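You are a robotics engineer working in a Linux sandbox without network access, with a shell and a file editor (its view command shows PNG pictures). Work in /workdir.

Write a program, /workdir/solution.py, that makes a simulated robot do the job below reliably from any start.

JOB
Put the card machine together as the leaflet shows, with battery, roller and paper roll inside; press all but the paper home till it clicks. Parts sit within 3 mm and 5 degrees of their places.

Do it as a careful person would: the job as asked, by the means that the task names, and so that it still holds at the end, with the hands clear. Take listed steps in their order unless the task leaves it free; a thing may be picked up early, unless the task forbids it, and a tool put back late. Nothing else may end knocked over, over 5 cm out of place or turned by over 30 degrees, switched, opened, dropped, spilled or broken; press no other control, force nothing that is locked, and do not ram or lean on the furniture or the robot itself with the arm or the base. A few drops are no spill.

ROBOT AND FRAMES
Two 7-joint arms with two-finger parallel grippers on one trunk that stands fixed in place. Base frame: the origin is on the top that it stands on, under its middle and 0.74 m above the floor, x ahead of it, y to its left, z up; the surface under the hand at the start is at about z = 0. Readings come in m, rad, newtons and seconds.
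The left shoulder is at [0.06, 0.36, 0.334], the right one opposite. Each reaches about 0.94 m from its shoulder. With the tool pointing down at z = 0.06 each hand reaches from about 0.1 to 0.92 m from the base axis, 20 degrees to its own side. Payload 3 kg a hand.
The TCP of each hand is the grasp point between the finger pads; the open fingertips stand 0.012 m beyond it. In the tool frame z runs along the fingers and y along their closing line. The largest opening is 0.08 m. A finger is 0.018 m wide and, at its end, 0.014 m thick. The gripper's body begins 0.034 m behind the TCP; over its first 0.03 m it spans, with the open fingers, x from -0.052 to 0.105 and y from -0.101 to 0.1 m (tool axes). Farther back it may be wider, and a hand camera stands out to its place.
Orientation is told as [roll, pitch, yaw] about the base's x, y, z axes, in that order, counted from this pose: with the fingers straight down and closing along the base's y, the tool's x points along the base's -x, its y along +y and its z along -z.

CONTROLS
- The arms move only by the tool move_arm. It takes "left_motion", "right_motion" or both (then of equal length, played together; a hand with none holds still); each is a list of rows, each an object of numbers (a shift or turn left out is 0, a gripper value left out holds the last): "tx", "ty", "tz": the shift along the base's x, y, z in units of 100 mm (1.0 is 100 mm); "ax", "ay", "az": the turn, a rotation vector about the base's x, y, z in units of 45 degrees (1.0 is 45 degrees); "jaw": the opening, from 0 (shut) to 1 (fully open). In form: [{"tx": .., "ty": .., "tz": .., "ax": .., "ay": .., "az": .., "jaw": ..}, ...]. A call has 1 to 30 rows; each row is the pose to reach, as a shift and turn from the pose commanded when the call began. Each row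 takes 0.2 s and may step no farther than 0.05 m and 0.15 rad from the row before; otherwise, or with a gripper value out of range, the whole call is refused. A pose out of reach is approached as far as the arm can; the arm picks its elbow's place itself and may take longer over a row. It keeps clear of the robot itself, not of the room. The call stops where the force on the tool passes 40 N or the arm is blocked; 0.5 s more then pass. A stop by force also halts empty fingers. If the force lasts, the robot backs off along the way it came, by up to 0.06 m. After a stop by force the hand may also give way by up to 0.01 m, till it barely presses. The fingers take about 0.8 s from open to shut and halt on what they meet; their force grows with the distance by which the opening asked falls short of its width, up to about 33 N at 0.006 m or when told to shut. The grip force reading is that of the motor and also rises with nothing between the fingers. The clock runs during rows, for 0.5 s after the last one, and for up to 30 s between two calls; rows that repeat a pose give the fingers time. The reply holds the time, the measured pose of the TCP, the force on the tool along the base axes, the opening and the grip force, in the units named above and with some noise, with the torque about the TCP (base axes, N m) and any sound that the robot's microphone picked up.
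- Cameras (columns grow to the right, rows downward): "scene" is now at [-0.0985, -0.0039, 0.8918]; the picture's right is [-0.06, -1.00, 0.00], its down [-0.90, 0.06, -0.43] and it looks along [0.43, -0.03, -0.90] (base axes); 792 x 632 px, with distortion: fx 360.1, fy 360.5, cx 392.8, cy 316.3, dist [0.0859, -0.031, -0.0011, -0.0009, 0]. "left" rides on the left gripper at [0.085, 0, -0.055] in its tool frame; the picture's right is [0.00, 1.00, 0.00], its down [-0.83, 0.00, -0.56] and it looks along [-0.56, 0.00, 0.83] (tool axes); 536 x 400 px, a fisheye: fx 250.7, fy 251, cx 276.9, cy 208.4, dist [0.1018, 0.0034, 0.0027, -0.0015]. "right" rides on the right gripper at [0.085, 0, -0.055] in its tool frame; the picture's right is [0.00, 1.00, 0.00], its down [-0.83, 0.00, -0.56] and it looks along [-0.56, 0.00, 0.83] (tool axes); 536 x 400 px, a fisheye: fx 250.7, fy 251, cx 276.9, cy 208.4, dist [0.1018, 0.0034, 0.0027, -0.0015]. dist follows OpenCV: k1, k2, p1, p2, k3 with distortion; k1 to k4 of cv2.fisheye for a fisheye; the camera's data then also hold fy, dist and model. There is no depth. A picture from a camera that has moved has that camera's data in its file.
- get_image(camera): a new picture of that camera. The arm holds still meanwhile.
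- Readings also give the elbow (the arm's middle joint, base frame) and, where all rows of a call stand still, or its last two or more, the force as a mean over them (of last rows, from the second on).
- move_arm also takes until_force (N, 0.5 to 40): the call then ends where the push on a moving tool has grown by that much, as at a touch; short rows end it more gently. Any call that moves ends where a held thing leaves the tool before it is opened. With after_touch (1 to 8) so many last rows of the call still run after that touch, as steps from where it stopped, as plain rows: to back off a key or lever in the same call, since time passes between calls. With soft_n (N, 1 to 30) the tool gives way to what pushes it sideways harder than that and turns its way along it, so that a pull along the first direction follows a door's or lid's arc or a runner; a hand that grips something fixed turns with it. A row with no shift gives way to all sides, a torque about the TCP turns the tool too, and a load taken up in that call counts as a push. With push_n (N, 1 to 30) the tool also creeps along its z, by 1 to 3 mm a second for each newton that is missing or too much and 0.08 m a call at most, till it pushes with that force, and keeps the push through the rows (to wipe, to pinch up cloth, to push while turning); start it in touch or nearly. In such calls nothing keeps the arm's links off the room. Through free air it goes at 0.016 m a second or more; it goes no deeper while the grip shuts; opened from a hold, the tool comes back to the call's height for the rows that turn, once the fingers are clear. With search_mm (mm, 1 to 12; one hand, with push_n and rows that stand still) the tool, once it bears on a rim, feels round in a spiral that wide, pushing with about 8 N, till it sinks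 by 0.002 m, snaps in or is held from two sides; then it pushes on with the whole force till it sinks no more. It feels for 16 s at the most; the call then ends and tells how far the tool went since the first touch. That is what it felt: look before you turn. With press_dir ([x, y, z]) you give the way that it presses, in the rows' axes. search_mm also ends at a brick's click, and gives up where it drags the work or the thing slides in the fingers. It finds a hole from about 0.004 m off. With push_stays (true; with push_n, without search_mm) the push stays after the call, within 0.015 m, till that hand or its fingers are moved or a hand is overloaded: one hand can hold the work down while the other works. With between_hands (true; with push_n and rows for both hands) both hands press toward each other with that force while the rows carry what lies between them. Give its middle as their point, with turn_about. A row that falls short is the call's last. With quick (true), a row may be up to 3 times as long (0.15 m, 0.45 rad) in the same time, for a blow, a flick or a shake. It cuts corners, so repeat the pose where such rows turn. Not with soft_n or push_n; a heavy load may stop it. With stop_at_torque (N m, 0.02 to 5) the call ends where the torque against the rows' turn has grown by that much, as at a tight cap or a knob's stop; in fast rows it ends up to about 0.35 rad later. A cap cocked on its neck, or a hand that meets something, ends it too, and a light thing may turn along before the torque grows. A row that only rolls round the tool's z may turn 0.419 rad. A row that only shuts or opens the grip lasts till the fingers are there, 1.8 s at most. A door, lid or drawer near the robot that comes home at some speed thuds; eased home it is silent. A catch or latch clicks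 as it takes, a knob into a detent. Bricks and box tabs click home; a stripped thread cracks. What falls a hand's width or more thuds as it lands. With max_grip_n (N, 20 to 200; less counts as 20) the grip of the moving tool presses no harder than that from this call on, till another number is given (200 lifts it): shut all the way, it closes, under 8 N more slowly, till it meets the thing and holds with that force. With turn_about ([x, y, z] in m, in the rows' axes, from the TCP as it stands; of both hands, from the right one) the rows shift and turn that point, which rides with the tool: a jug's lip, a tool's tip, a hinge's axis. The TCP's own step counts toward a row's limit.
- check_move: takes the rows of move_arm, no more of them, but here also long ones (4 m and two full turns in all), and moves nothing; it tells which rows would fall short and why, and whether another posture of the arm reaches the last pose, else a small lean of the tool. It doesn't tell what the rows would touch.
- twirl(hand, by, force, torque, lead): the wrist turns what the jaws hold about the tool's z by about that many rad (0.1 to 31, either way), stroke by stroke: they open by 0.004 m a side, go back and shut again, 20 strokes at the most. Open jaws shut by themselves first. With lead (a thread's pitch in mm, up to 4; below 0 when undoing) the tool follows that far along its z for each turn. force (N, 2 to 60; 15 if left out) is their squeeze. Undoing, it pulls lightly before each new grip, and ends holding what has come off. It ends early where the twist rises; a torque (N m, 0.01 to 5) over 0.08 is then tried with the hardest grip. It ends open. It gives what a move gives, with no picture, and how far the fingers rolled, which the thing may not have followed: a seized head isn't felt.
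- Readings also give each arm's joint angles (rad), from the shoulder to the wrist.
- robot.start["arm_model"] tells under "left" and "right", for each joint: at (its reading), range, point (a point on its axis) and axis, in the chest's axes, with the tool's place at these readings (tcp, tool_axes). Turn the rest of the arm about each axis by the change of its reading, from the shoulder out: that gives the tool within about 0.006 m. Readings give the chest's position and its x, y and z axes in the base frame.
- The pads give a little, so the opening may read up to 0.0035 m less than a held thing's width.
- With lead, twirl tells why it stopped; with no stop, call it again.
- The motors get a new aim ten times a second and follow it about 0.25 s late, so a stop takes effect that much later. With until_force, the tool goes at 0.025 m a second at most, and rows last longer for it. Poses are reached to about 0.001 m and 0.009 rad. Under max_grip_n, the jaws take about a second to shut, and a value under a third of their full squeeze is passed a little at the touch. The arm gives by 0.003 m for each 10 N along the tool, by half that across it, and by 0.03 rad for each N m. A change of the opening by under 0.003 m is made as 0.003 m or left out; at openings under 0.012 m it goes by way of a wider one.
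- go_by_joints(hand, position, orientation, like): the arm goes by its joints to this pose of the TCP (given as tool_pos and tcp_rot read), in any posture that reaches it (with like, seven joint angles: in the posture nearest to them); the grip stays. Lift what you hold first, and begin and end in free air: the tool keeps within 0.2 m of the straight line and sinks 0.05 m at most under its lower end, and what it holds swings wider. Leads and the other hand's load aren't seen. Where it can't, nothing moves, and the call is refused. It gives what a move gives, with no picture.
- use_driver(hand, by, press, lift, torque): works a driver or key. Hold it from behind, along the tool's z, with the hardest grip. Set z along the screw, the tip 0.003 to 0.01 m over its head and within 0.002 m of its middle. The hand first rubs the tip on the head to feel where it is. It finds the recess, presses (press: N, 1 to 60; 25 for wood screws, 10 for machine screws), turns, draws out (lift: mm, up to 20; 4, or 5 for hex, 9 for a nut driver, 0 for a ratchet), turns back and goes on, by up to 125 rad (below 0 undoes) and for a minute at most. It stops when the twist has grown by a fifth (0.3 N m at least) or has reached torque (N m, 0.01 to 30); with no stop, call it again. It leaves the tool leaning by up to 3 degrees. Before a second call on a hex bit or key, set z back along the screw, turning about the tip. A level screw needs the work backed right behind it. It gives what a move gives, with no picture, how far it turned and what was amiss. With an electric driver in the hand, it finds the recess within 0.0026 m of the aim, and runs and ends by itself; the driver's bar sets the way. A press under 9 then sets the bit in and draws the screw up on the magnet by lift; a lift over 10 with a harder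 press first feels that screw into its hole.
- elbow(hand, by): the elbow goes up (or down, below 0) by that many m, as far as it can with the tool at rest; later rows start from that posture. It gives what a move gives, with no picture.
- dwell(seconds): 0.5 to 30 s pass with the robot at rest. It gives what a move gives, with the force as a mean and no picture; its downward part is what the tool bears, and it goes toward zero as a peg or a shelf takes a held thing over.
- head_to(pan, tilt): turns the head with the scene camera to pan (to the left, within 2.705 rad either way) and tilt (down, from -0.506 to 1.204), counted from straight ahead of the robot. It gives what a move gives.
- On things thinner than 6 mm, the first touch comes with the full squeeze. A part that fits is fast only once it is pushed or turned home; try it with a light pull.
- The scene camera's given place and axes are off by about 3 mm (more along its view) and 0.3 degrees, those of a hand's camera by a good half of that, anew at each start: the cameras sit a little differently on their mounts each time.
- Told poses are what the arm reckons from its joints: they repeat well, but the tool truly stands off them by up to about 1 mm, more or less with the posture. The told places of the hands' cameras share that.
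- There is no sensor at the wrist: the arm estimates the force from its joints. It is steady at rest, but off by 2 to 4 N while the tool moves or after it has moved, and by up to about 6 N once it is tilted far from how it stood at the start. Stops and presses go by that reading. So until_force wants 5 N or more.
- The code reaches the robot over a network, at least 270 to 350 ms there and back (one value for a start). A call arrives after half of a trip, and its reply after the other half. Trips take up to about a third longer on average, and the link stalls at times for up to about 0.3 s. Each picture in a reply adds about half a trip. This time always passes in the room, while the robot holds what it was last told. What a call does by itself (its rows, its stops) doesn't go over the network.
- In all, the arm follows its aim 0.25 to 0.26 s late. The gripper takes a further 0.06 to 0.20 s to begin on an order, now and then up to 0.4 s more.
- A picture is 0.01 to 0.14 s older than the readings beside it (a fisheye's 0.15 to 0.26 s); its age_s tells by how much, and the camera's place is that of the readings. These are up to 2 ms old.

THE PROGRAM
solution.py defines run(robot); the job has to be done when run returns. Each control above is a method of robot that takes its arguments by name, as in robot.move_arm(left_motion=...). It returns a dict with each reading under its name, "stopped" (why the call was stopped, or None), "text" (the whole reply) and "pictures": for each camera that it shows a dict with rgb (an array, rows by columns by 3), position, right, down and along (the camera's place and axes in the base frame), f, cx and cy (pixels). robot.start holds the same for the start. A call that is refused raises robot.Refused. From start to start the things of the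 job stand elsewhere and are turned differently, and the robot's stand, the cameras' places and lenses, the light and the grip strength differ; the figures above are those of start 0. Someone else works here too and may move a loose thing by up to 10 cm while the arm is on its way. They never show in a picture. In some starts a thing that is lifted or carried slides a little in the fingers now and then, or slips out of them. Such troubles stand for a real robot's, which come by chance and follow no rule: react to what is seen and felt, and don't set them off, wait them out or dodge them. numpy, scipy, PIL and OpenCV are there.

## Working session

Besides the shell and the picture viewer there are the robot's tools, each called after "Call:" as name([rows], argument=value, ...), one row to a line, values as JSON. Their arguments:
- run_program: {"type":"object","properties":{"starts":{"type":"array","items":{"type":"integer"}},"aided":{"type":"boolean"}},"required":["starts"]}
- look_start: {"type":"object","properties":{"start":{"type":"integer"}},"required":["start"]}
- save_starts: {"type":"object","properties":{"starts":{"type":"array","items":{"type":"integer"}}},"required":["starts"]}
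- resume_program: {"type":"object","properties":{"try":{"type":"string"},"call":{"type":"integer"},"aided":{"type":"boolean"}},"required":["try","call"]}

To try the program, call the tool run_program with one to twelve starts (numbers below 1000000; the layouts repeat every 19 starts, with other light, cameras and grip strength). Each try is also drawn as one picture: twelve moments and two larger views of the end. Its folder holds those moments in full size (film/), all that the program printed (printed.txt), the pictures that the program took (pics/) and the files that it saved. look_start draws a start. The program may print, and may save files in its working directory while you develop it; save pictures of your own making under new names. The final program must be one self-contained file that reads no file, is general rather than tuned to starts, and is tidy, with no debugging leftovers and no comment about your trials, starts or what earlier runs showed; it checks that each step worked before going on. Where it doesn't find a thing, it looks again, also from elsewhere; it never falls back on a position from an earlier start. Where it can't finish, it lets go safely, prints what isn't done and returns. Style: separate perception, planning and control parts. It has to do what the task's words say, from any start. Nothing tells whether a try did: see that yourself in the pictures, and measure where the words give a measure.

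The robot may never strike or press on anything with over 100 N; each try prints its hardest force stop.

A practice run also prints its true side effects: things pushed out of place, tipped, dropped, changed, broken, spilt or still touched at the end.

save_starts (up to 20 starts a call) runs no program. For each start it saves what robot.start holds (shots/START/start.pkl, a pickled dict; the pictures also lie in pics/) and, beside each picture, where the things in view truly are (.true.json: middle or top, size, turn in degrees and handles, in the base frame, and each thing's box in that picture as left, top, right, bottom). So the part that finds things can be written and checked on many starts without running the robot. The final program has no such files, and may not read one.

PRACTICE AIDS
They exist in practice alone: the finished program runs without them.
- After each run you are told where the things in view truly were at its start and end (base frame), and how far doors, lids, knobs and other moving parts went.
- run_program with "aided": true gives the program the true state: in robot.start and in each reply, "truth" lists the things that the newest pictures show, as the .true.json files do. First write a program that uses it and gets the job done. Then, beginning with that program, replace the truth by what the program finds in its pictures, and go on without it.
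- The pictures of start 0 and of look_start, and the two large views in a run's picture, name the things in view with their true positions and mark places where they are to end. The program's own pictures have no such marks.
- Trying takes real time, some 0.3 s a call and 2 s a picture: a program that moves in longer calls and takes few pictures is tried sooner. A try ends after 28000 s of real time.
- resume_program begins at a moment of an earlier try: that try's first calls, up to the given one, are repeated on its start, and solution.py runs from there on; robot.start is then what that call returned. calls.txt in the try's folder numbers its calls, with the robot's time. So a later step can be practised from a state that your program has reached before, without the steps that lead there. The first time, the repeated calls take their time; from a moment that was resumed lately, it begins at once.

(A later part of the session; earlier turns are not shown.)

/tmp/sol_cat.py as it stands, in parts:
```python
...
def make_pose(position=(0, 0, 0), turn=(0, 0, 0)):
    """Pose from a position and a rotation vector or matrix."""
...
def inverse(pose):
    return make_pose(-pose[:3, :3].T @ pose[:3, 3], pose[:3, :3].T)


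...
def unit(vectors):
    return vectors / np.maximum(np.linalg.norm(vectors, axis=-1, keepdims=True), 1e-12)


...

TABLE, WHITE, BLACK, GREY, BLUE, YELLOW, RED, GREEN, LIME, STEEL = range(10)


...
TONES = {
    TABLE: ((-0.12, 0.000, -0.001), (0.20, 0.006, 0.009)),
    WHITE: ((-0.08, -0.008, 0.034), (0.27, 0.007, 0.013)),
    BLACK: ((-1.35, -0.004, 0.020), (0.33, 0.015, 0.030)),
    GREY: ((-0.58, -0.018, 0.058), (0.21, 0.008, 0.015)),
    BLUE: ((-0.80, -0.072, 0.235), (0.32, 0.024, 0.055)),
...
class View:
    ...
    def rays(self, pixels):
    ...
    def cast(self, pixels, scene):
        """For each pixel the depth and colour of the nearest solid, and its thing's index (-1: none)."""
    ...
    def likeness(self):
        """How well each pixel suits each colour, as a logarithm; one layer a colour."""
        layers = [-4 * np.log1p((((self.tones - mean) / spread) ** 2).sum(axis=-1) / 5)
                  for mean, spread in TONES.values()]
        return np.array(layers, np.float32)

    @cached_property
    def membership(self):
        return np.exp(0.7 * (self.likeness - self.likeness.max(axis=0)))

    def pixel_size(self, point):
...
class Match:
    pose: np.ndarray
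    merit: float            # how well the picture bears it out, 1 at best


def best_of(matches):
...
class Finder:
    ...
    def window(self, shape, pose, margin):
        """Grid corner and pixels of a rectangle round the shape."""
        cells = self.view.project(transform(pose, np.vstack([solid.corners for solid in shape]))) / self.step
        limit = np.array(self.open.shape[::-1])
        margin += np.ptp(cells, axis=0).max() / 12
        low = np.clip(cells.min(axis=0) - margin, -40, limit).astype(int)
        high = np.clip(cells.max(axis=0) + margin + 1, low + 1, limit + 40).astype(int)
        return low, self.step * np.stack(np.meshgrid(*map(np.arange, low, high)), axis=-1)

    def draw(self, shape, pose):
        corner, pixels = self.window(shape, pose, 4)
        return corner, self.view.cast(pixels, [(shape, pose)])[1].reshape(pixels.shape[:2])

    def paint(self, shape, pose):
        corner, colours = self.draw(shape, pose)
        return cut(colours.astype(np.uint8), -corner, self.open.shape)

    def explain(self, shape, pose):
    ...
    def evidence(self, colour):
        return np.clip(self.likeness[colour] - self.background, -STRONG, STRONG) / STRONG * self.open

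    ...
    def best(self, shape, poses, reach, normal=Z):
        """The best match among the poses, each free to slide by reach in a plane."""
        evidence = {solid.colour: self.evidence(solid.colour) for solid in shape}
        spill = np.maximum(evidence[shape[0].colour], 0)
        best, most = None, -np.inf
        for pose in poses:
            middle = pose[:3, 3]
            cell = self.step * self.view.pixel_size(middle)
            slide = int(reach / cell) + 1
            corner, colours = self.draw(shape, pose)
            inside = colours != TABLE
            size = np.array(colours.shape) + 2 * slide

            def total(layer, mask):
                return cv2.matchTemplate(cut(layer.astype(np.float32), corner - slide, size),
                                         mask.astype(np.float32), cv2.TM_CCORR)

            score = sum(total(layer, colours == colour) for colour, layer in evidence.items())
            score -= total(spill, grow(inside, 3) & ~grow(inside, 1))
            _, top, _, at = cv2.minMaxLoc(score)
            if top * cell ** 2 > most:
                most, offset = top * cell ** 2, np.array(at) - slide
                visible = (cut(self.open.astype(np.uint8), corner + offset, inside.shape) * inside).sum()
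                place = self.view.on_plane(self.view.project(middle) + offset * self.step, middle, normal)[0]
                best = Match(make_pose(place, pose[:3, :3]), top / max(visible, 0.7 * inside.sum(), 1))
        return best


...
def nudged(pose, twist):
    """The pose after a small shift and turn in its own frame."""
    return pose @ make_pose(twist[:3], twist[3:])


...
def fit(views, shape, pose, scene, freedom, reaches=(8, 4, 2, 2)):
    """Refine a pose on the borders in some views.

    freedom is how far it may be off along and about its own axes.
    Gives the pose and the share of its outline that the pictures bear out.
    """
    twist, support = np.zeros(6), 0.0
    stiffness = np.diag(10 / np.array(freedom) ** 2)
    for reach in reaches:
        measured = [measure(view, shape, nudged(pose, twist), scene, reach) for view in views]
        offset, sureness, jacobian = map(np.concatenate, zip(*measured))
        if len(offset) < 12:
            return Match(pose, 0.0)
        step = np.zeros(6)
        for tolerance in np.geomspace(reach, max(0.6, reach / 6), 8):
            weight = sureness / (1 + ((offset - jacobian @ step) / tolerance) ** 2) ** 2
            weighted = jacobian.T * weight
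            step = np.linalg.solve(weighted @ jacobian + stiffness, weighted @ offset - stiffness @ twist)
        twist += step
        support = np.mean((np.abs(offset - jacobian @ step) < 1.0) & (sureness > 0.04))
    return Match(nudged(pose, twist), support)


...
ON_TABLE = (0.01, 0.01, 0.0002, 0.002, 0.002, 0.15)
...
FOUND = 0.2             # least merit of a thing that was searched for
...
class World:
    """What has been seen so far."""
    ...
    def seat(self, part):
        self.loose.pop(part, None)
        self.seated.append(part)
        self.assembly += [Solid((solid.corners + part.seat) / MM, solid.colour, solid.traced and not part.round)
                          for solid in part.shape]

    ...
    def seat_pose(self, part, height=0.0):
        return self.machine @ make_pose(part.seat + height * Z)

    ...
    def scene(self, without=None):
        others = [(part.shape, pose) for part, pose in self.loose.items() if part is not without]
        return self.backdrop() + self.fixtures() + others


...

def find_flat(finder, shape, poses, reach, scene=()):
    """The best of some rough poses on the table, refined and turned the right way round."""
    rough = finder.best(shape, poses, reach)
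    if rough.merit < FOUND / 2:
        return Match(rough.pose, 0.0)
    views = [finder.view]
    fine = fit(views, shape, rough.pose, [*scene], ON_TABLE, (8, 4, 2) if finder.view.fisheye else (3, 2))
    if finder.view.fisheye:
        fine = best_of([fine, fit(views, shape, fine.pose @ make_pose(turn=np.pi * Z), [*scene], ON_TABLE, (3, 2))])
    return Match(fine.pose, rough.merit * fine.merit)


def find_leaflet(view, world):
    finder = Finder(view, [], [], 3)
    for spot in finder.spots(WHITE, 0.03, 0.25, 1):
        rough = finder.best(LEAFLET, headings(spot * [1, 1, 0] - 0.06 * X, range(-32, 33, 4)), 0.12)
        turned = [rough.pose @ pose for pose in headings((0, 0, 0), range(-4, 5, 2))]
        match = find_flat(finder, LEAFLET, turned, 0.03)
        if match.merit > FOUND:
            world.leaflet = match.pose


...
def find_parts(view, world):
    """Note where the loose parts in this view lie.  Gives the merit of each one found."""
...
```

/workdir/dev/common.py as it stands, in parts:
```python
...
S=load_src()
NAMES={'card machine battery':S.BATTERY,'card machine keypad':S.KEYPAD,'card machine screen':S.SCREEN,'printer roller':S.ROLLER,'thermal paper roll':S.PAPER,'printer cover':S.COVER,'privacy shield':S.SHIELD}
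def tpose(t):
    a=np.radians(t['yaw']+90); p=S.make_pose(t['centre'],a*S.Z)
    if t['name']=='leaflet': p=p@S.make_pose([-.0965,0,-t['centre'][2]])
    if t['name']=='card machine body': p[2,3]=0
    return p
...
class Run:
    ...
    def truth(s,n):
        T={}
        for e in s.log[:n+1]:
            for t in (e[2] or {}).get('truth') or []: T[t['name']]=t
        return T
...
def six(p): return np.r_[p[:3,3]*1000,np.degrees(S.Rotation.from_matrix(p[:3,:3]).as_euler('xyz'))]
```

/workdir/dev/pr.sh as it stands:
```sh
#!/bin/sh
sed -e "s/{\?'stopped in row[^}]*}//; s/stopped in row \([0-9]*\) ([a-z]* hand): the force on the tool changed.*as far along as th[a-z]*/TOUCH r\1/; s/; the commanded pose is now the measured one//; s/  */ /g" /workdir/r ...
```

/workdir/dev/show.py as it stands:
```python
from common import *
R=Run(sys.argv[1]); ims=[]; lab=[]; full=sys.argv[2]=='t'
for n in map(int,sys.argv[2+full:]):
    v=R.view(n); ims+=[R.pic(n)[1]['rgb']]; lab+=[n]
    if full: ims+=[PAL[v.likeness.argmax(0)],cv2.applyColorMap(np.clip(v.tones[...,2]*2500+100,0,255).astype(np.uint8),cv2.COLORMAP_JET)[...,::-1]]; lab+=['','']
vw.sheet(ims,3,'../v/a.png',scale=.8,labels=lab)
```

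View /workdir/start0/pics/000_scene.png

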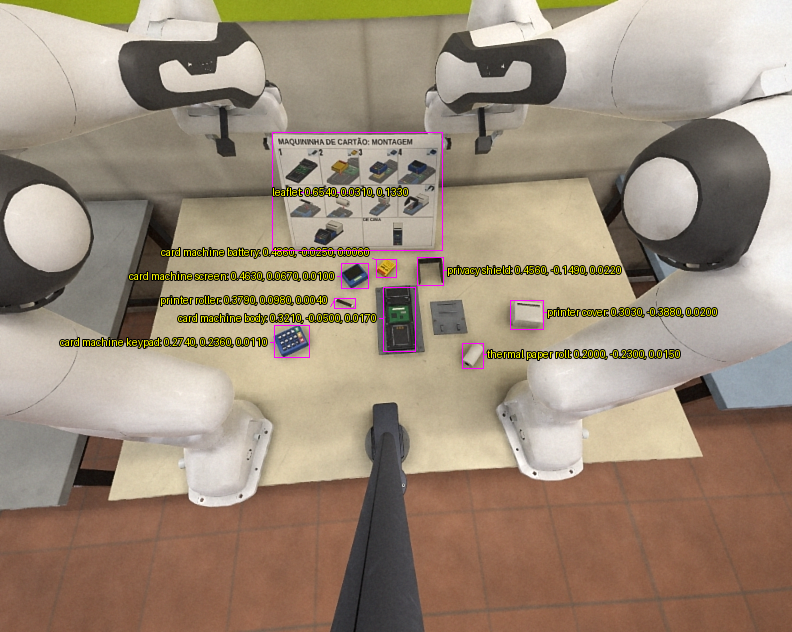

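```bash
cd /workdir && ls runs runs/006* && sh dev/pr.sh 006 200
```

```text
runs:
002_start0
003_start0
004_start0
005_start0
006_start1

runs/006_start1:
calls.txt
film
film.png
log.pkl
pics
printed.txt
solution.py
 #0 found cov:0.57@444,-208,-92 key:0.39@254,184,-72 scr:0.59@481,213,-135 bat:0.80@435,-89,-150 pri:0.53@206,-165,177 pap:0.71@374,181,107 rol:0.41@470,64,16
 calib [321.33 50.59 -0. 0. 0. -0.01] [-1.59 -2.72 -5.98 -0.07 0.01 0.01]
 calib [321.09 50.07 -0. 0. 0. -0.21] [-0.22 0.5 -2.56 0.04 0.01 0.01]
 #26 found cov:0.69@445,-208,-92 key:0.41@255,185,-72 scr:0.62@482,213,-135 bat:0.74@436,-89,-150 pri:0.58@207,-165,177 pap:0.72@376,181,107 rol:0.43@471,64,16
 #27 grasp battery right [436.31 -88.87 16.5 0. 0. 30.2 ] open 0.054 cost 0.5 legs 1 ([0.438, -0.089, 0.006], -149.0, 0)
 #29 found cov:0.66@448,-210,-92 bat:0.92@439,-89,-150
 #30 grasp battery right [438.63 -89.11 16.49 -0. 0. 30.31] open 0.054 cost 0.5 legs 1 ([0.438, -0.089, 0.006], -149.0, 0)
 #35 hold [ 0.44 0.23 -10.79 0. 0.03 179.98] 0.99
 #38 hold [ -0.04 0.3 -10.73 -0. -0.26 179.81] 1.0
 rel [ 0.11 0.21 27.51 0. -0.39 -0.21] mach [ 0.35 -0.39 0.06 -0. 0.01 -0.03]
 #40 hold [ -0.29 0.75 -10.76 -0.01 -0.23 179.81] 0.99
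 rel [ 0.42 0.1 6.79 -0.02 0.15 0.16] mach [ 0.3 -0.62 -0.26 0.01 0.02 -0.04]
 #41 t102.4 right {'until_force': 9} [0.2656, 0.0507, 0.038] [0.0, -0.007, -3.141] F [0.2, -1.8, 0.6] gap 0.0351 stopped in row 3 (right hand): the force on the tool changed by as much as was asked; t
 #42 t104.3 right {'push_n': 14} [0.2656, 0.0511, 0.0378] [0.0, -0.005, 3.141] F [-0.7, -4.7, 14.0] gap 0.0351 None {}
 #43 t106.3 right {'push_n': 22} [0.2653, 0.0509, 0.037] [0.0, -0.004, 3.141] F [0.7, -8.4, 23.9] gap 0.0351 None {'heard': 'snap'}
 rel [-0.95 0.09 -0.09 0.03 -0.03 -0.01] mach [ 0.95 -0.09 0.09 -0.03 0.03 0.01]
 #47 seated [-0.62 0.5 -0.14 0.08 -0.95 0.02] 1.0 ([0.266, 0.051, 0.026], 0.0, 0)
The battery is in.
 #51 found cov:0.58@445,-208,-92 key:0.39@255,185,-73 scr:0.63@482,213,-136 pri:0.53@207,-165,177 pap:0.74@376,181,106 rol:0.41@472,63,16
 #52 grasp keypad right [255.1 184.56 18.15 -0. -0. 107.45] open 0.078 cost 0.3 legs 1 ([0.255, 0.184, 0.011], -72.0, 0)
 #55 found key:0.34@254,184,-72 scr:0.55@483,213,-136 pap:0.56@376,180,-68
 #56 grasp keypad right [254.34 183.72 18.15 0. -0. 108.09] open 0.078 cost 0.3 legs 1 ([0.255, 0.184, 0.011], -72.0, 0)
 #61 hold [ -0.17 0.02 -7.55 -0.04 0.13 -179.91] 0.97
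 #64 hold [ 0.12 0.41 -8.06 -0.08 0.05 -179.89] 0.97
 rel [-0.36 0.15 29.67 -0.4 -0.25 0.01] mach [ 0.68 -0.43 -0.22 -0.08 0.02 -0. ]
 #66 hold [ 0.06 0.47 -7.83 -0.12 0.02 -179.87] 0.96
 rel [ 0.12 0.33 19.52 0.14 0.21 0.02] mach [ 0.58 -0.56 -0.25 -0.03 0.04 0. ]
 #67 t157.8 right {'until_force': 9} [0.2662, 0.0501, 0.036] [-0.004, -0.004, 3.136] F [1.6, -3.0, -0.4] gap 0.0594 stopped in row 6 (right hand): the force on the tool changed by as much as was asked
 #69 hold [ -0.24 0.38 -7.78 -0.17 -0.08 -179.88] 0.97
 rel [ 0.6 -0.02 27.59 0.09 0.15 -0.03] mach [ 0.72 -0.53 -0.17 -0.03 -0. 0.05]
 #71 hold [ -0.28 0.57 -7.89 -0.2 -0.01 -179.86] 0.96
 rel [-0.41 -0.03 18.81 0.05 0.2 -0. ] mach [ 0.66 -0.7 0.01 -0.02 0.02 0.03]
 #73 t166.8 right {'push_n': 14} [0.2657, 0.0507, 0.0355] [0.002, 0.005, 3.138] F [1.0, -4.6, 13.4] gap 0.0594 None {}
 #74 t168.8 right {'push_n': 22} [0.2657, 0.0506, 0.0344] [-0.002, 0.005, 3.138] F [0.9, -9.4, 21.7] gap 0.0594 None {'heard': 'snap'}
 rel [-0.14 0.78 0.05 0.02 -0.02 -0.05] mach [ 0.14 -0.78 -0.05 -0.02 0.02 0.05]
 #78 seated [ 0.5 0.59 0.85 -0.02 -0.24 0.01] 0.88 ([0.265, 0.051, 0.027], 0.0, 0)
The keypad is in.
 #82 found cov:0.56@445,-208,-92 scr:0.64@482,213,-136 pri:0.54@207,-165,177 pap:0.69@375,181,106 rol:0.43@471,63,16
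 #83 grasp screen left [482.32 212.94 16.1 0. 0. 44.48] open 0.078 cost 0.5 legs 1 ([0.483, 0.214, 0.01], -135.0, 0)
 #85 found scr:0.78@483,215,-135 pap:0.66@376,181,112 rol:0.64@474,64,22
 #86 grasp screen left [483.14 214.53 16.11 0. 0. 44.57] open 0.078 cost 0.5 legs 1 ([0.483, 0.214, 0.01], -135.0, 0)
 #91 hold [ -0.91 -0.04 -5.17 -0.05 -0.16 179.93] 0.98
 #95 hold [ -1.35 0.44 -5.12 -0.08 -0.65 179.91] 0.94
 rel [ 0.73 -0.88 34.07 -0.2 -0.45 0. ] mach [-0.43 -0.01 0.2 -0. -0.09 0.21]
 #97 hold [ -1.42 0.14 -5.02 -0.11 -0.61 179.87] 0.96
 rel [ 0.46 -0.16 22.53 0.01 0.08 -0.27] mach [-0.53 0.42 0.24 -0.12 -0.12 0.04]
 #98 t222.8 left {'until_force': 9} [0.3268, 0.0505, 0.0335] [0.002, -0.01, -3.139] F [0.4, 0.8, -0.5] gap 0.0594 TOUCH r7 
 #100 hold [ -1.33 0.28 -4.91 -0.14 -0.62 179.8 ] 0.93
 rel [ 0.5 0.33 31.6 -0.14 0.06 -0.03] mach [-0.55 0.25 0.37 -0.01 -0.1 0.2 ]
 #102 hold [ -1.55 0.3 -5.06 -0.17 -0.64 179.84] 0.95
 rel [ 0.48 -0.01 23.27 -0.1 0.05 0.11] mach [-0.53 0.04 0.16 -0.07 -0.12 0.09]
 #103 t230.0 left {'until_force': 9} [0.3267, 0.0505, 0.0335] [0.0, -0.01, -3.139] F [0.0, 0.6, 0.3] gap 0.0594 TOUCH r8 
 #104 t236.4 left {'push_n': 14, 'search_mm': 3} [0.3284, 0.0511, 0.0333] [0.003, -0.01, -3.141] F [-1.5, 0.4, 2.2] gap 0.0594 stopped in row 6 (left hand): it sank and bears again, or is held from tw
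 #105 t242.2 left {'push_n': 22, 'search_mm': 3} [0.327, 0.0508, 0.0319] [-0.004, 0.0, -3.14] F [-0.3, 0.6, -0.9] gap 0.0594 stopped in row 6 (left hand): it sank and bears again, or is held from two 
 rel [ 0.38 -0.44 0.03 0.07 0.12 -0.14] mach [-0.38 0.44 -0.03 -0.07 -0.12 0.14]
 #108 seated [ 0.73 0.3 0.72 0.24 -0.68 0.11] 0.97 ([0.328, 0.05, 0.026], 0.0, 0)
The screen is in.
 #112 found cov:0.57@445,-208,-92 pri:0.54@207,-165,177 pap:0.70@375,181,106 rol:0.38@471,63,16
 #113 grasp roller left [471.42 63.3 14.5 -0. 0. 16.17] open 0.076 cost 0.3 legs 1 ([0.473, 0.064, 0.004], -158.0, 0)
 #115 found pap:0.27@373,194,107 rol:0.68@474,65,23
 #116 grasp roller left [474.28 64.78 14.5 0. 0. 22.9 ] open 0.076 cost 0.3 legs 1 ([0.473, 0.064, 0.004], -158.0, 0)
 #121 hold [ 0.21 -0.17 -9.55 0. 0. -0.03] 0.95
 #124 hold [ 0.06 -0.07 -9.53 0.01 0. -0.11] 0.75
 rel [ 0.39 -0.27 27.57 0.17 0.05 -0.43] mach [-0.07 0.79 0.99 -0.05 0.07 0.24]
 #126 hold [ 0.06 -0.07 -9.53 0.01 0. -0.11] 0.41
 rel [-0. -0.37 10. 0.16 0.04 0.09] mach [ 0.04 0.92 1.16 -0.04 0.07 0.24]
 rel [-0.13 -0.78 -0.9 0.14 -0.04 -0.18] mach [ 0.12 0.78 0.89 -0.14 0.04 0.18]
 #130 seated [ 0.69 -0.11 0.12 0. 0. -0.01] 0.89 ([0.367, 0.05, 0.024], -180.0, 25)
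 #133 t299.9 left {'push_n': 14} [0.3676, 0.0506, 0.0418] [-0.002, -0.002, 0.003] F [-1.1, 4.6, 15.1] gap 0.0 None {'heard': 'snap'}
 rel [-0.32 -0.76 -0.71 0.04 -0.01 -0.21] mach [ 0.32 0.76 0.71 -0.04 0.01 0.21]
 #137 seated [ 0.37 0.08 0.12 -0.07 0. 0.05] 0.87 ([0.366, 0.05, 0.025], -180.0, 25)
The roller is in.
 #140 found cov:0.53@445,-207,-92 pri:0.53@207,-165,177 pap:0.67@375,181,106
 #141 grasp paper roll left [375.35 180.73 20. 0. 0. -73.73] open 0.075 cost 0.3 legs 1 ([0.376, 0.18, 0.015], -68.0, 0)
 #143 found pap:0.89@377,181,111
 #144 grasp paper roll left [377.37 180.89 20.01 -0. 0. -68.83] open 0.075 cost 0.3 legs 1 ([0.376, 0.18, 0.015], -68.0, 0)
 #149 hold [ -0.64 0.33 -4.34 0.01 0. -179.98] 0.97
 #152 hold [ -0.69 0.09 -4.27 0.01 0. -179.99] 0.94
 rel [ -0.32 -1.18 26.47 0.13 0.14 179.29] mach [0.44 0.78 1.16 0.01 0.03 0.25]
 #154 hold [ -0.63 -0.01 -4.46 0. 0. 179.96] 1.0
 rel [ 0.34 0.2 11.9 -0.32 0.15 -179.78] mach [0.44 0.64 1.34 0.08 0.04 0.23]
 rel [-0.44 -0.72 -0.93 0.07 0. -0.21] mach [ 0.43 0.72 0.93 -0.07 -0. 0.21]
 #158 seated [-0.87 -0.62 0.14 -0.01 0. 0.12] 1.0 ([0.392, 0.049, 0.035], 0.0, 5)
The paper roll is in.
 #161 found cov:0.54@445,-208,-92 pri:0.52@207,-165,177
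 #162 grasp printer cover right [ 444.86 -207.51 30. 0. 0. 87.95] open 0.080 cost 0.3 legs 1 ([0.448, -0.21, 0.02], -92.0, 0)
 #164 found cov:0.21@449,-193,-92 pri:0.26@207,-166,175
 #167 perched [ 447.9 -206.05 26.18 0.23 20.1 -91.92] 0.34 ([0.448, -0.21, 0.02], -92.0, 0)
 #168 grasp printer cover right [ 448.52 -193.11 30. -0. 0. 88.04] open 0.080 cost 0.3 legs 1 ([0.448, -0.21, 0.02], -92.0, 0)
 #173 hold [ 10.46 0.2 -12.05 0. -28.25 180. ] 0.51
 #176 t383.4 right {'until_force': 9} [0.4598, -0.2143, 0.0479] [-0.002, -0.485, 1.54] F [0.8, -1.8, 0.3] gap 0.071 stopped in row 4 (right hand): the force on the tool changed by as much as was asked
 #182 found cov:0.56@456,-214,-91 pri:0.53@207,-165,177
 #183 grasp printer cover right [ 456.17 -213.95 30. 0. 0. 88.52] open 0.080 cost 0.3 legs 1 ([0.459, -0.216, 0.02], -92.0, 0)
 #185 found cov:0.41@459,-216,88
 #188 perched [ 458.99 -216.6 20.45 -0.25 -0.44 88.35] 0.66 ([0.459, -0.216, 0.02], -92.0, 0)
 #189 grasp printer cover right [ 458.94 -216.67 30.45 -0.25 -0.44 88.36] open 0.080 cost 0.3 legs 1 ([0.459, -0.216, 0.02], -92.0, 0)
 #194 hold [-0.23 0.6 -9.93 0.01 0.8 -0.1 ] 0.66
 #197 hold [-0.23 0.2 -9.97 0.06 0.3 -0.37] 0.58
 rel [ 0.81 -0.36 47.56 0.31 -0.51 -0.44] mach [-0.8 0.4 0.77 -0.07 0.01 0.12]
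 #199 hold [-0.01 0.76 -9.91 0.06 0.25 -0.36] 0.65
 rel [-0.38 -0.39 37.05 0.31 0. 0.03] mach [-0.55 0.7 0.75 -0.07 -0.04 0.12]
 #201 hold [-0.46 0.38 -9.95 0.06 0.26 -0.21] 0.65
 rel [ 0.17 0.59 36.99 -0.03 -0.01 0.07] mach [-0.86 0.67 0.46 -0.09 -0.02 0.11]
 #202 t436.2 right {'until_force': 9} [0.384, 0.0501, 0.0481] [0.003, -0.005, 0.003] F [0.0, -1.5, 0.0] gap 0.071 stopped in row 12 (right hand): the force on the tool changed by as much as was asked;
 #203 t438.3 right {'push_n': 14} [0.3841, 0.0505, 0.0476] [0.0, -0.005, 0.002] F [-1.6, -5.5, 15.2] gap 0.071 None {}
 #204 t440.3 right {'push_n': 22} [0.3843, 0.051, 0.0461] [0.0, -0.007, 0.004] F [-2.6, -5.8, 21.3] gap 0.071 None {}
 #205 t442.3 right {'push_n': 30} [0.3844, 0.0511, 0.0461] [0.002, -0.009, 0.004] F [-3.4, -7.9, 29.1] gap 0.071 None {}
 #208 hold [-0.45 0.22 -9.51 0.04 0.49 -0. ] 0.66
 rel [-0.06 1.3 43.6 0.3 0.2 0.32] mach [-0.54 0.45 0.78 -0.09 0.01 0.07]
 #210 hold [-0.35 0.32 -9.66 0.02 0.51 0.03] 0.65
 rel [ 0.21 0.34 37.28 0.27 -0.25 0.37] mach [-0.49 0.51 0.75 -0.08 -0.04 0.11]
 #212 t455.2 right {'push_n': 14} [0.3842, 0.0508, 0.0474] [-0.002, -0.011, -0.004] F [0.0, -3.8, 14.1] gap 0.071 None {}
 #213 t457.2 right {'push_n': 22} [0.3844, 0.0508, 0.046] [-0.003, -0.014, -0.002] F [-1.2, -4.2, 20.0] gap 0.071 None {}
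 #214 t459.3 right {'push_n': 30} [0.3845, 0.0508, 0.0459] [-0.003, -0.014, -0.004] F [0.1, -6.5, 29.9] gap 0.071 None {}
 #217 hold [-0.5 0.7 -9.58 0.01 0.84 -0.12] 0.64
 rel [ 0.19 0.67 43.97 0.12 0.11 -0.11] mach [-0.5 0.23 0.44 0.01 0.04 -0.08]
 #219 hold [-0.37 0.54 -9.47 0.01 0.82 -0.15] 0.65
 rel [ 0.29 0.5 37.45 0.14 0.14 -0.14] mach [-0.54 0.22 0.47 -0.02 -0.01 -0.08]
 #221 hold [-0.19 0.57 -9.35 -0. 0.74 -0.13] 0.65
 rel [ 0.57 -0.07 36.75 -0.39 -0.33 -0.13] mach [-0.66 0.23 0.5 -0.01 -0.03 -0.08]
 #223 t475.9 right {'push_n': 14} [0.3835, 0.0503, 0.0472] [0.0, -0.014, -0.005] F [-1.2, -4.1, 13.3] gap 0.071 None {}
 #224 t477.9 right {'push_n': 22} [0.384, 0.0503, 0.0455] [0.002, -0.014, -0.005] F [-1.7, -7.2, 23.4] gap 0.071 None {}
 #225 t480.0 right {'push_n': 30} [0.384, 0.0506, 0.0455] [0.002, -0.014, -0.004] F [-0.1, -9.4, 30.7] gap 0.071 None {}
The printer cover: it would not go home.
 #236 found cov:0.69@379,199,-180 pri:0.52@207,-165,177
 #237 grasp printer cover left [378.99 198.87 30. 0. 0. 0.02] open 0.080 cost 0.3 legs 1 ([0.38, 0.2, 0.02], -180.0, 0)
 #239 found cov:0.88@381,200,180
 #240 grasp printer cover left [381.2 200.38 30.03 0. 0. -0.25] open 0.080 cost 0.3 legs 1 ([0.38, 0.2, 0.02], -180.0, 0)
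 #245 hold [ -0.18 0.01 -8.19 0.03 -0.09 -179.77] 0.95
 #249 hold [ -0.36 0.23 -8.33 0.03 -0.2 -179.77] 0.7
 rel [ 0.93 -0.76 47.75 0.2 0.04 -0.03] mach [-0.59 0.62 0.12 0. -0.01 0.15]
 #251 hold [ 0.45 0.13 -10.42 0.03 -5.68 -179.69] 0.73
 rel [-0.91 -0.44 35.23 0.2 -5.44 -0. ] mach [-0.67 0.71 0.25 0. -0.01 0.18]
 #253 hold [ 0.35 0.03 -10.5 0.03 -5.73 -179.71] 0.71
 rel [ 0.65 0.24 37.01 -0.23 -0.11 -0.2 ] mach [-1.03 0.66 0.08 0. -0. 0.01]
 #254 t544.2 left {'until_force': 9} [0.3852, 0.0508, 0.0621] [0.005, -0.099, 3.129] F [0.3, 0.8, -0.2] gap 0.071 TOUCH r8 
 #256 hold [ -0.03 0.46 -8.09 0.04 0.34 -179.78] 0.83
 rel [ 0.75 0.51 61.82 -0.23 6.02 -0.53] mach [-0.61 0.37 0.22 0. -0.01 0.24]
 #258 hold [ 1.09 0.37 -11.65 0.04 -9.41 -179.78] 0.73
 rel [-2.12 0.27 33.74 -0.08 -9.69 0.25] mach [0. 0. 0. 0. 0. 0.]
 #260 hold [ 0.31 0.45 -9.46 0.02 -3.2 -179.61] 0.73
 rel [ 2.83 -0.85 38.41 0.48 6.09 0.34] mach [-1.25 0.54 0.19 0. -0.01 0.16]
 #262 hold [ 0.74 0.41 -10.23 0.02 -5.34 -179.62] 0.69
 rel [-1.34 0.25 36.56 0.15 -2.25 -0.39] mach [-0.65 0.24 0.07 0.01 -0. 0.25]
 #264 hold [ 1.04 0.39 -10.29 0.03 -5.58 -179.65] 0.68
 rel [ 0.47 -0.38 37.29 -0.06 -0.08 0.41] mach [-0.88 0.54 0.17 0. -0. 0.08]
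 #265 t564.6 left {'until_force': 9} [0.3853, 0.0501, 0.0613] [0.002, -0.094, 3.14] F [0.4, 1.0, -1.2] gap 0.071 TOUCH r8 
 #266 t573.8 left {'push_n': 14, 'search_mm': 3} [0.3852, 0.0508, 0.0468] [-0.004, 0.026, -3.129] F [0.0, 1.0, 0.5] gap 0.071 stopped in row 6 (left hand): it sank and bears again, or is held from two
 #267 t581.4 left {'push_n': 22, 'search_mm': 3} [0.385, 0.0506, 0.0451] [0.0, 0.016, 3.14] F [0.8, 1.7, 1.4] gap 0.071 stopped in row 6 (left hand): it sank and bears again, or is held from two sides
 rel [-0.96 -0.67 0.08 -0.02 0.08 -0.22] mach [ 0.95 0.67 -0.08 0.02 -0.08 0.22]
 #270 seated [ 0.55 0.21 0.89 0.03 -0.14 -0.17] 1.0 ([0.385, 0.05, 0.036], 0.0, 0)
The printer cover is in.
 #274 found pri:0.53@207,-165,177
 #275 grasp privacy shield left [ 201.18 -164.68 30. -0. -0. -3.15] open 0.080 cost 0.3 legs 1 ([0.208, -0.167, 0.022], 176.0, 0)
 #278 found pri:0.59@209,-166,176
 #279 grasp privacy shield left [ 202.73 -165.94 30.02 -0. 0. -4.13] open 0.080 cost 0.3 legs 1 ([0.208, -0.167, 0.022], 176.0, 0)
 #284 hold [ 5.44 -0.01 -6.99 0.04 -0.07 -179.95] 1.0
 #288 hold [ 5.25 0.18 -7.17 0.05 -0.25 -179.99] 1.0
 rel [-0.57 0.09 33.93 0.24 -0.35 -0.08] mach [ 1.13 0.09 0.48 -0.02 -0.13 0.22]
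 #290 hold [ 5.26 0.38 -7.32 0.06 -0.25 179.94] 0.98
 rel [-0.03 -0.12 23.77 0.25 0.1 0.12] mach [ 1.07 -0. 0.44 -0.02 -0.07 0.06]
 #291 t632.3 left {'until_force': 9} [0.2755, 0.0505, 0.0472] [-0.003, -0.005, 3.142] F [-0.6, 1.1, -0.8] gap 0.0673 TOUCH r8 
 #292 t634.3 left {'push_n': 14} [0.2756, 0.05, 0.0459] [0.0, -0.004, -3.142] F [-0.2, 2.3, 13.2] gap 0.0673 None {'heard': 'snap'}
 rel [-1.19 -0.02 0.1 -0.1 0.17 -0.17] mach [ 1.19 0.02 -0.09 0.1 -0.17 0.16]
 #296 seated [ 0.07 -0.08 0.09 -0.11 -0.71 0.03] 0.81 ([0.27, 0.05, 0.038], 0.0, 0)
The privacy shield is in.
The card machine is together.
cpu 88 calls 299
```

```bash
cd /workdir/dev && python show.py 006 t 164 185 194 251
```

```text
(no output)
```

View /workdir/v/a.png

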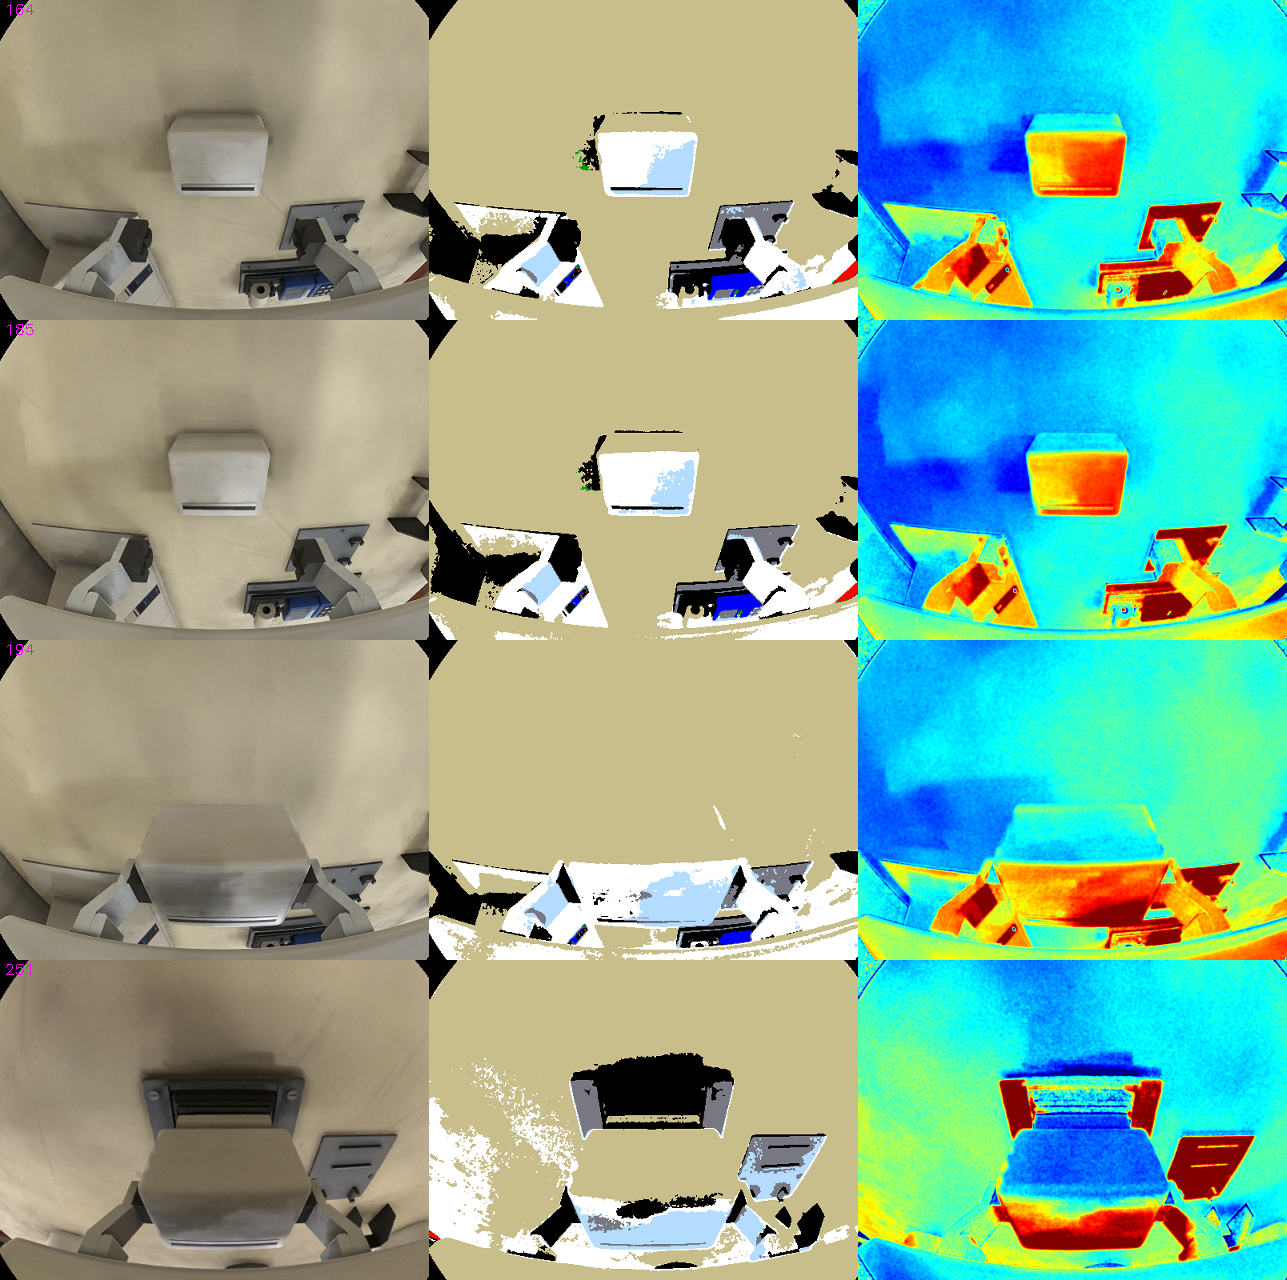

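```bash
cd /workdir && python - <<'E'
import re
def sub(f,a,b,n=1):
    s=open(f).read(); assert s.count(a)>=1,(f,a); open(f,'w').write(s.replace(a,b) if n==0 else s.replace(a,b,n))
open('dev/ed.py','w').write('''def sub(f,a,b):
    f='/workdir/src/'+[g for g in __import__('os').listdir('/workdir/src') if g.startswith(f)][0]
    s=open(f).read(); assert s.count(a)==1,(f,s.count(a),a); open(f,'w').write(s.replace(a,b))
def between(f,a,z,b):
    f='/workdir/src/'+[g for g in __import__('os').listdir('/workdir/src') if g.startswith(f)][0]
    s=open(f).read(); assert s.count(a)==1,(f,s.count(a),a); i=s.index(a); j=s.index(z,i+1) if z else len(s); open(f,'w').write(s[:i]+b+s[j:])
''')
E
cd dev && python - <<'E'
from ed import *
sub('a','TABLE, WHITE, BLACK, GREY, BLUE, YELLOW, RED, GREEN, LIME, STEEL = range(10)',
 'TABLE, WHITE, BLACK, GREY, BLUE, YELLOW, RED, GREEN, LIME, STEEL = range(10)\nPALE = 10       # an upright white face, which may take on the colour of the table')
sub('b','''                  for mean, spread in TONES.values()]
        return np.array(layers, np.float32)
''','''                  for mean, spread in TONES.values()]
        layers[WHITE] = np.maximum(layers[WHITE], layers[STEEL] - 0.5)
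        return np.array(layers + [np.maximum(layers[WHITE], layers[TABLE])], np.float32)
''')
sub('b','''        return np.exp(0.7 * (self.likeness - self.likeness.max(axis=0)))
''','''        """How far each pixel can pass for each colour, from 0 to 1."""
        layers = np.exp(0.7 * (self.likeness - self.likeness.max(axis=0)))
        layers[WHITE] = np.maximum(layers[WHITE], 0.4 * layers[[TABLE, GREY]].max(axis=0))
        return layers
''')
sub('b','''        corner, pixels = self.window(shape, pose, 4)
        return corner, self.view.cast(pixels, [(shape, pose)])[1].reshape(pixels.shape[:2])
''','''        corner, pixels = self.window(shape, pose, 4)
        depth, colours, _ = self.view.cast(pixels, [(shape, pose)])
        points = (self.view.rays(pixels) * np.minimum(depth, 2)[:, None]).reshape(pixels.shape)
        upright = np.abs(unit(np.cross(*np.gradient(points, axis=(0, 1))))[..., 2]) < 0.4
        colours[(colours == WHITE) & upright.ravel()] = PALE
        return corner, colours.reshape(upright.shape)
''')
sub('b','high = np.clip(cells.max(axis=0) + margin + 1, low + 1, limit + 40)','high = np.clip(cells.max(axis=0) + margin + 1, low + 2, limit + 40)')
sub('b','''        evidence = {solid.colour: self.evidence(solid.colour) for solid in shape}
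''','''        evidence = {colour: self.evidence(colour) for colour in {PALE, *(solid.colour for solid in shape)}}
''')
sub('b','''    merit: float            # how well the picture bears it out, 1 at best
''','''    merit: float            # how well the picture bears it out, 1 at best
    votes: int = 0          # outline points that it bears out, less those that it does not
''')
sub('b','''    twist, support = np.zeros(6), 0.0
''','''    twist = np.zeros(6)
''')
sub('b','''        support = np.mean((np.abs(offset - jacobian @ step) < 1.0) & (sureness > 0.04))
    return Match(nudged(pose, twist), support)
''','''    borne_out = (np.abs(offset - jacobian @ step) < 1.0) & (sureness > 0.04)
    return Match(nudged(pose, twist), borne_out.mean(), 2 * borne_out.sum() - len(borne_out))
''')
between('c','def find_flat','def find_leaflet','''def right_way_round(view, shape, match, scene, freedom):
    """A match or the same turned by half a turn, whichever the markings on the thing bear out."""
    for _ in range(2):
        turned = fit([view], shape, match.pose @ make_pose(turn=np.pi * Z), scene, freedom, (3, 2))
        if turned.votes <= match.votes:
            break
        match = turned
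    return match


def find_flat(finder, shape, poses, reach, scene=()):
    """The best of some rough poses on the table, refined."""
    view, rough = finder.view, finder.best(shape, poses, reach)
    if rough.merit < FOUND / 2:
        return Match(rough.pose, 0.0)
    fine = fit([view], shape, rough.pose, [*scene], ON_TABLE, (8, 4, 2) if view.fisheye else (3, 2))
    if view.fisheye:
        fine = right_way_round(view, shape, fine, [*scene], ON_TABLE)
    return Match(fine.pose, rough.merit * fine.merit)


''')
E
cat > t_find.py <<'E'
from common import *
import time
R=Run(sys.argv[1])
for n in map(int,sys.argv[2:]):
    v=R.view(n); T=R.truth(n); w=S.World()
    w.machine=tpose(T['card machine body']); w.leaflet=tpose(T['leaflet'])
    for nm,p in NAMES.items():
        if np.linalg.norm(w.seat_pose(p)[:3,3]-T[nm]['centre'])<.004: w.seat(p)
    t0=time.time(); m=S.find_parts(v,w)
    print(n,round(time.time()-t0,1),end=' ')
    for nm,p in NAMES.items():
        if p in m:
            f=S.fit([v],p.shape,w.loose[p],w.scene(p),S.ON_TABLE,(2,)); g=S.fit([v],p.shape,w.loose[p]@S.make_pose(turn=np.pi*S.Z),w.scene(p),S.ON_TABLE,(3,2,))
            print(p.name,round(m[p],2),six(S.inverse(tpose(T[nm]))@w.loose[p])[[0,1,5]].round(1),round(f.merit,2),f.votes,g.votes,end=' | ')
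    print()
E
python t_find.py 006 0 29 55 85 115 143 164 167 185 188 239 278
```

```text
Traceback (most recent call last):
  File "/workdir/dev/t_find.py", line 9, in <module>
    t0=time.time(); m=S.find_parts(v,w)
                      ~~~~~~~~~~~~^^^^^
  File "/tmp/sol_cat.py", line 702, in find_parts
    finder = Finder(view, world.backdrop(), world.fixtures(), 2 if view.fisheye else 1)
  File "/tmp/sol_cat.py", line 418, in __init__
    self.open &= ~grow(self.paint(*thing) != TABLE, 1)
                       ~~~~~~~~~~^^^^^^^^
  File "/tmp/sol_cat.py", line 440, in paint
    corner, colours = self.draw(shape, pose)
                      ~~~~~~~~~^^^^^^^^^^^^^
  File "/tmp/sol_cat.py", line 434, in draw
    points = (self.view.rays(pixels) * np.minimum(depth, 2)[:, None]).reshape(pixels.shape)
ValueError: cannot reshape array of size 88356 into shape (148,199,2)
```

```bash
cd /workdir/dev && python - <<'E'
from ed import *
sub('b','[:, None]).reshape(pixels.shape)','[:, None]).reshape(len(pixels), -1, 3)')
E
python t_find.py 006 0 29 55 85 115 143 164 167 185 188 239 278
```

```text
0 5.2 battery 0.8 [ 2.5 -1.6 -1.1] 0.84 37 15 | keypad 0.39 [-0.8 -1.  -0.5] 0.78 83 -3 | screen 0.59 [ 2.2 -0.7 -0.4] 0.92 68 23 | roller 0.42 [  2.9  -1.3 174.1] 0.93 38 36 | paper roll 0.73 [ -1.2  -1.  174.4] 0.84 35 33 | printer cover 0.63 [-2.3 -4.8  0.3] 0.93 61 59 | privacy shield 0.53 [ 2.1 -1.8  0.8] 1.0 105 23 | 
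29 2.6 battery 0.92 [-0.5  0.4 -0.7] 0.99 133 75 | paper roll 0.48 [ 212.7 -127.8  157.8] 0.62 29 21 | printer cover 0.69 [ 0.2 -0.4 -0.2] 0.85 160 116 | 
55 3.2 keypad 0.34 [ 0.1 -0.7  0.1] 0.9 339 81 | screen 0.55 [ 1.   0.7 -0.7] 1.0 53 35 | roller 0.21 [ 160.8 -153.9  -93.1] 0.62 16 16 | paper roll 0.62 [ 0.3 -0.  -0.4] 0.99 104 104 | 
85 2.1 screen 0.78 [-0.5 -0.3 -0.4] 1.0 251 63 | roller 0.67 [  -0.8    0.2 -179.6] 0.99 66 66 | paper roll 0.68 [ -0.9   0.7 179.5] 0.98 82 82 | 
115 2.5 roller 0.69 [  -1.5   -0.2 -179.1] 0.97 84 82 | paper roll 0.54 [ -1.5   1.1 179.9] 0.9 66 66 | 
143 1.1 paper roll 0.93 [ -0.3   1.6 179.2] 0.99 107 105 | 
164 1.3 printer cover 0.76 [-0.3 -0.2 -0.1] 0.99 230 94 | privacy shield 0.26 [ 0.7 -0.9 -0.8] 1.0 62 1 | 
167 1.5 printer cover 0.95 [-0.  -0.3  0. ] 1.0 246 84 | 
185 0.9 printer cover 0.75 [0.2 0.3 0.4] 0.99 229 93 | 
188 1.2 printer cover 0.91 [ 0.6 -0.2  0.3] 0.98 235 73 | 
239 1.1 printer cover 0.89 [-1.2 -0.4 -0.3] 0.97 221 91 | 
278 0.8 privacy shield 0.58 [-0.7 -0.7 -0.1] 0.9 183 -71 | 
```

```bash
cd /workdir/dev && python show.py 006 t 29 55
```

```text
(no output)
```

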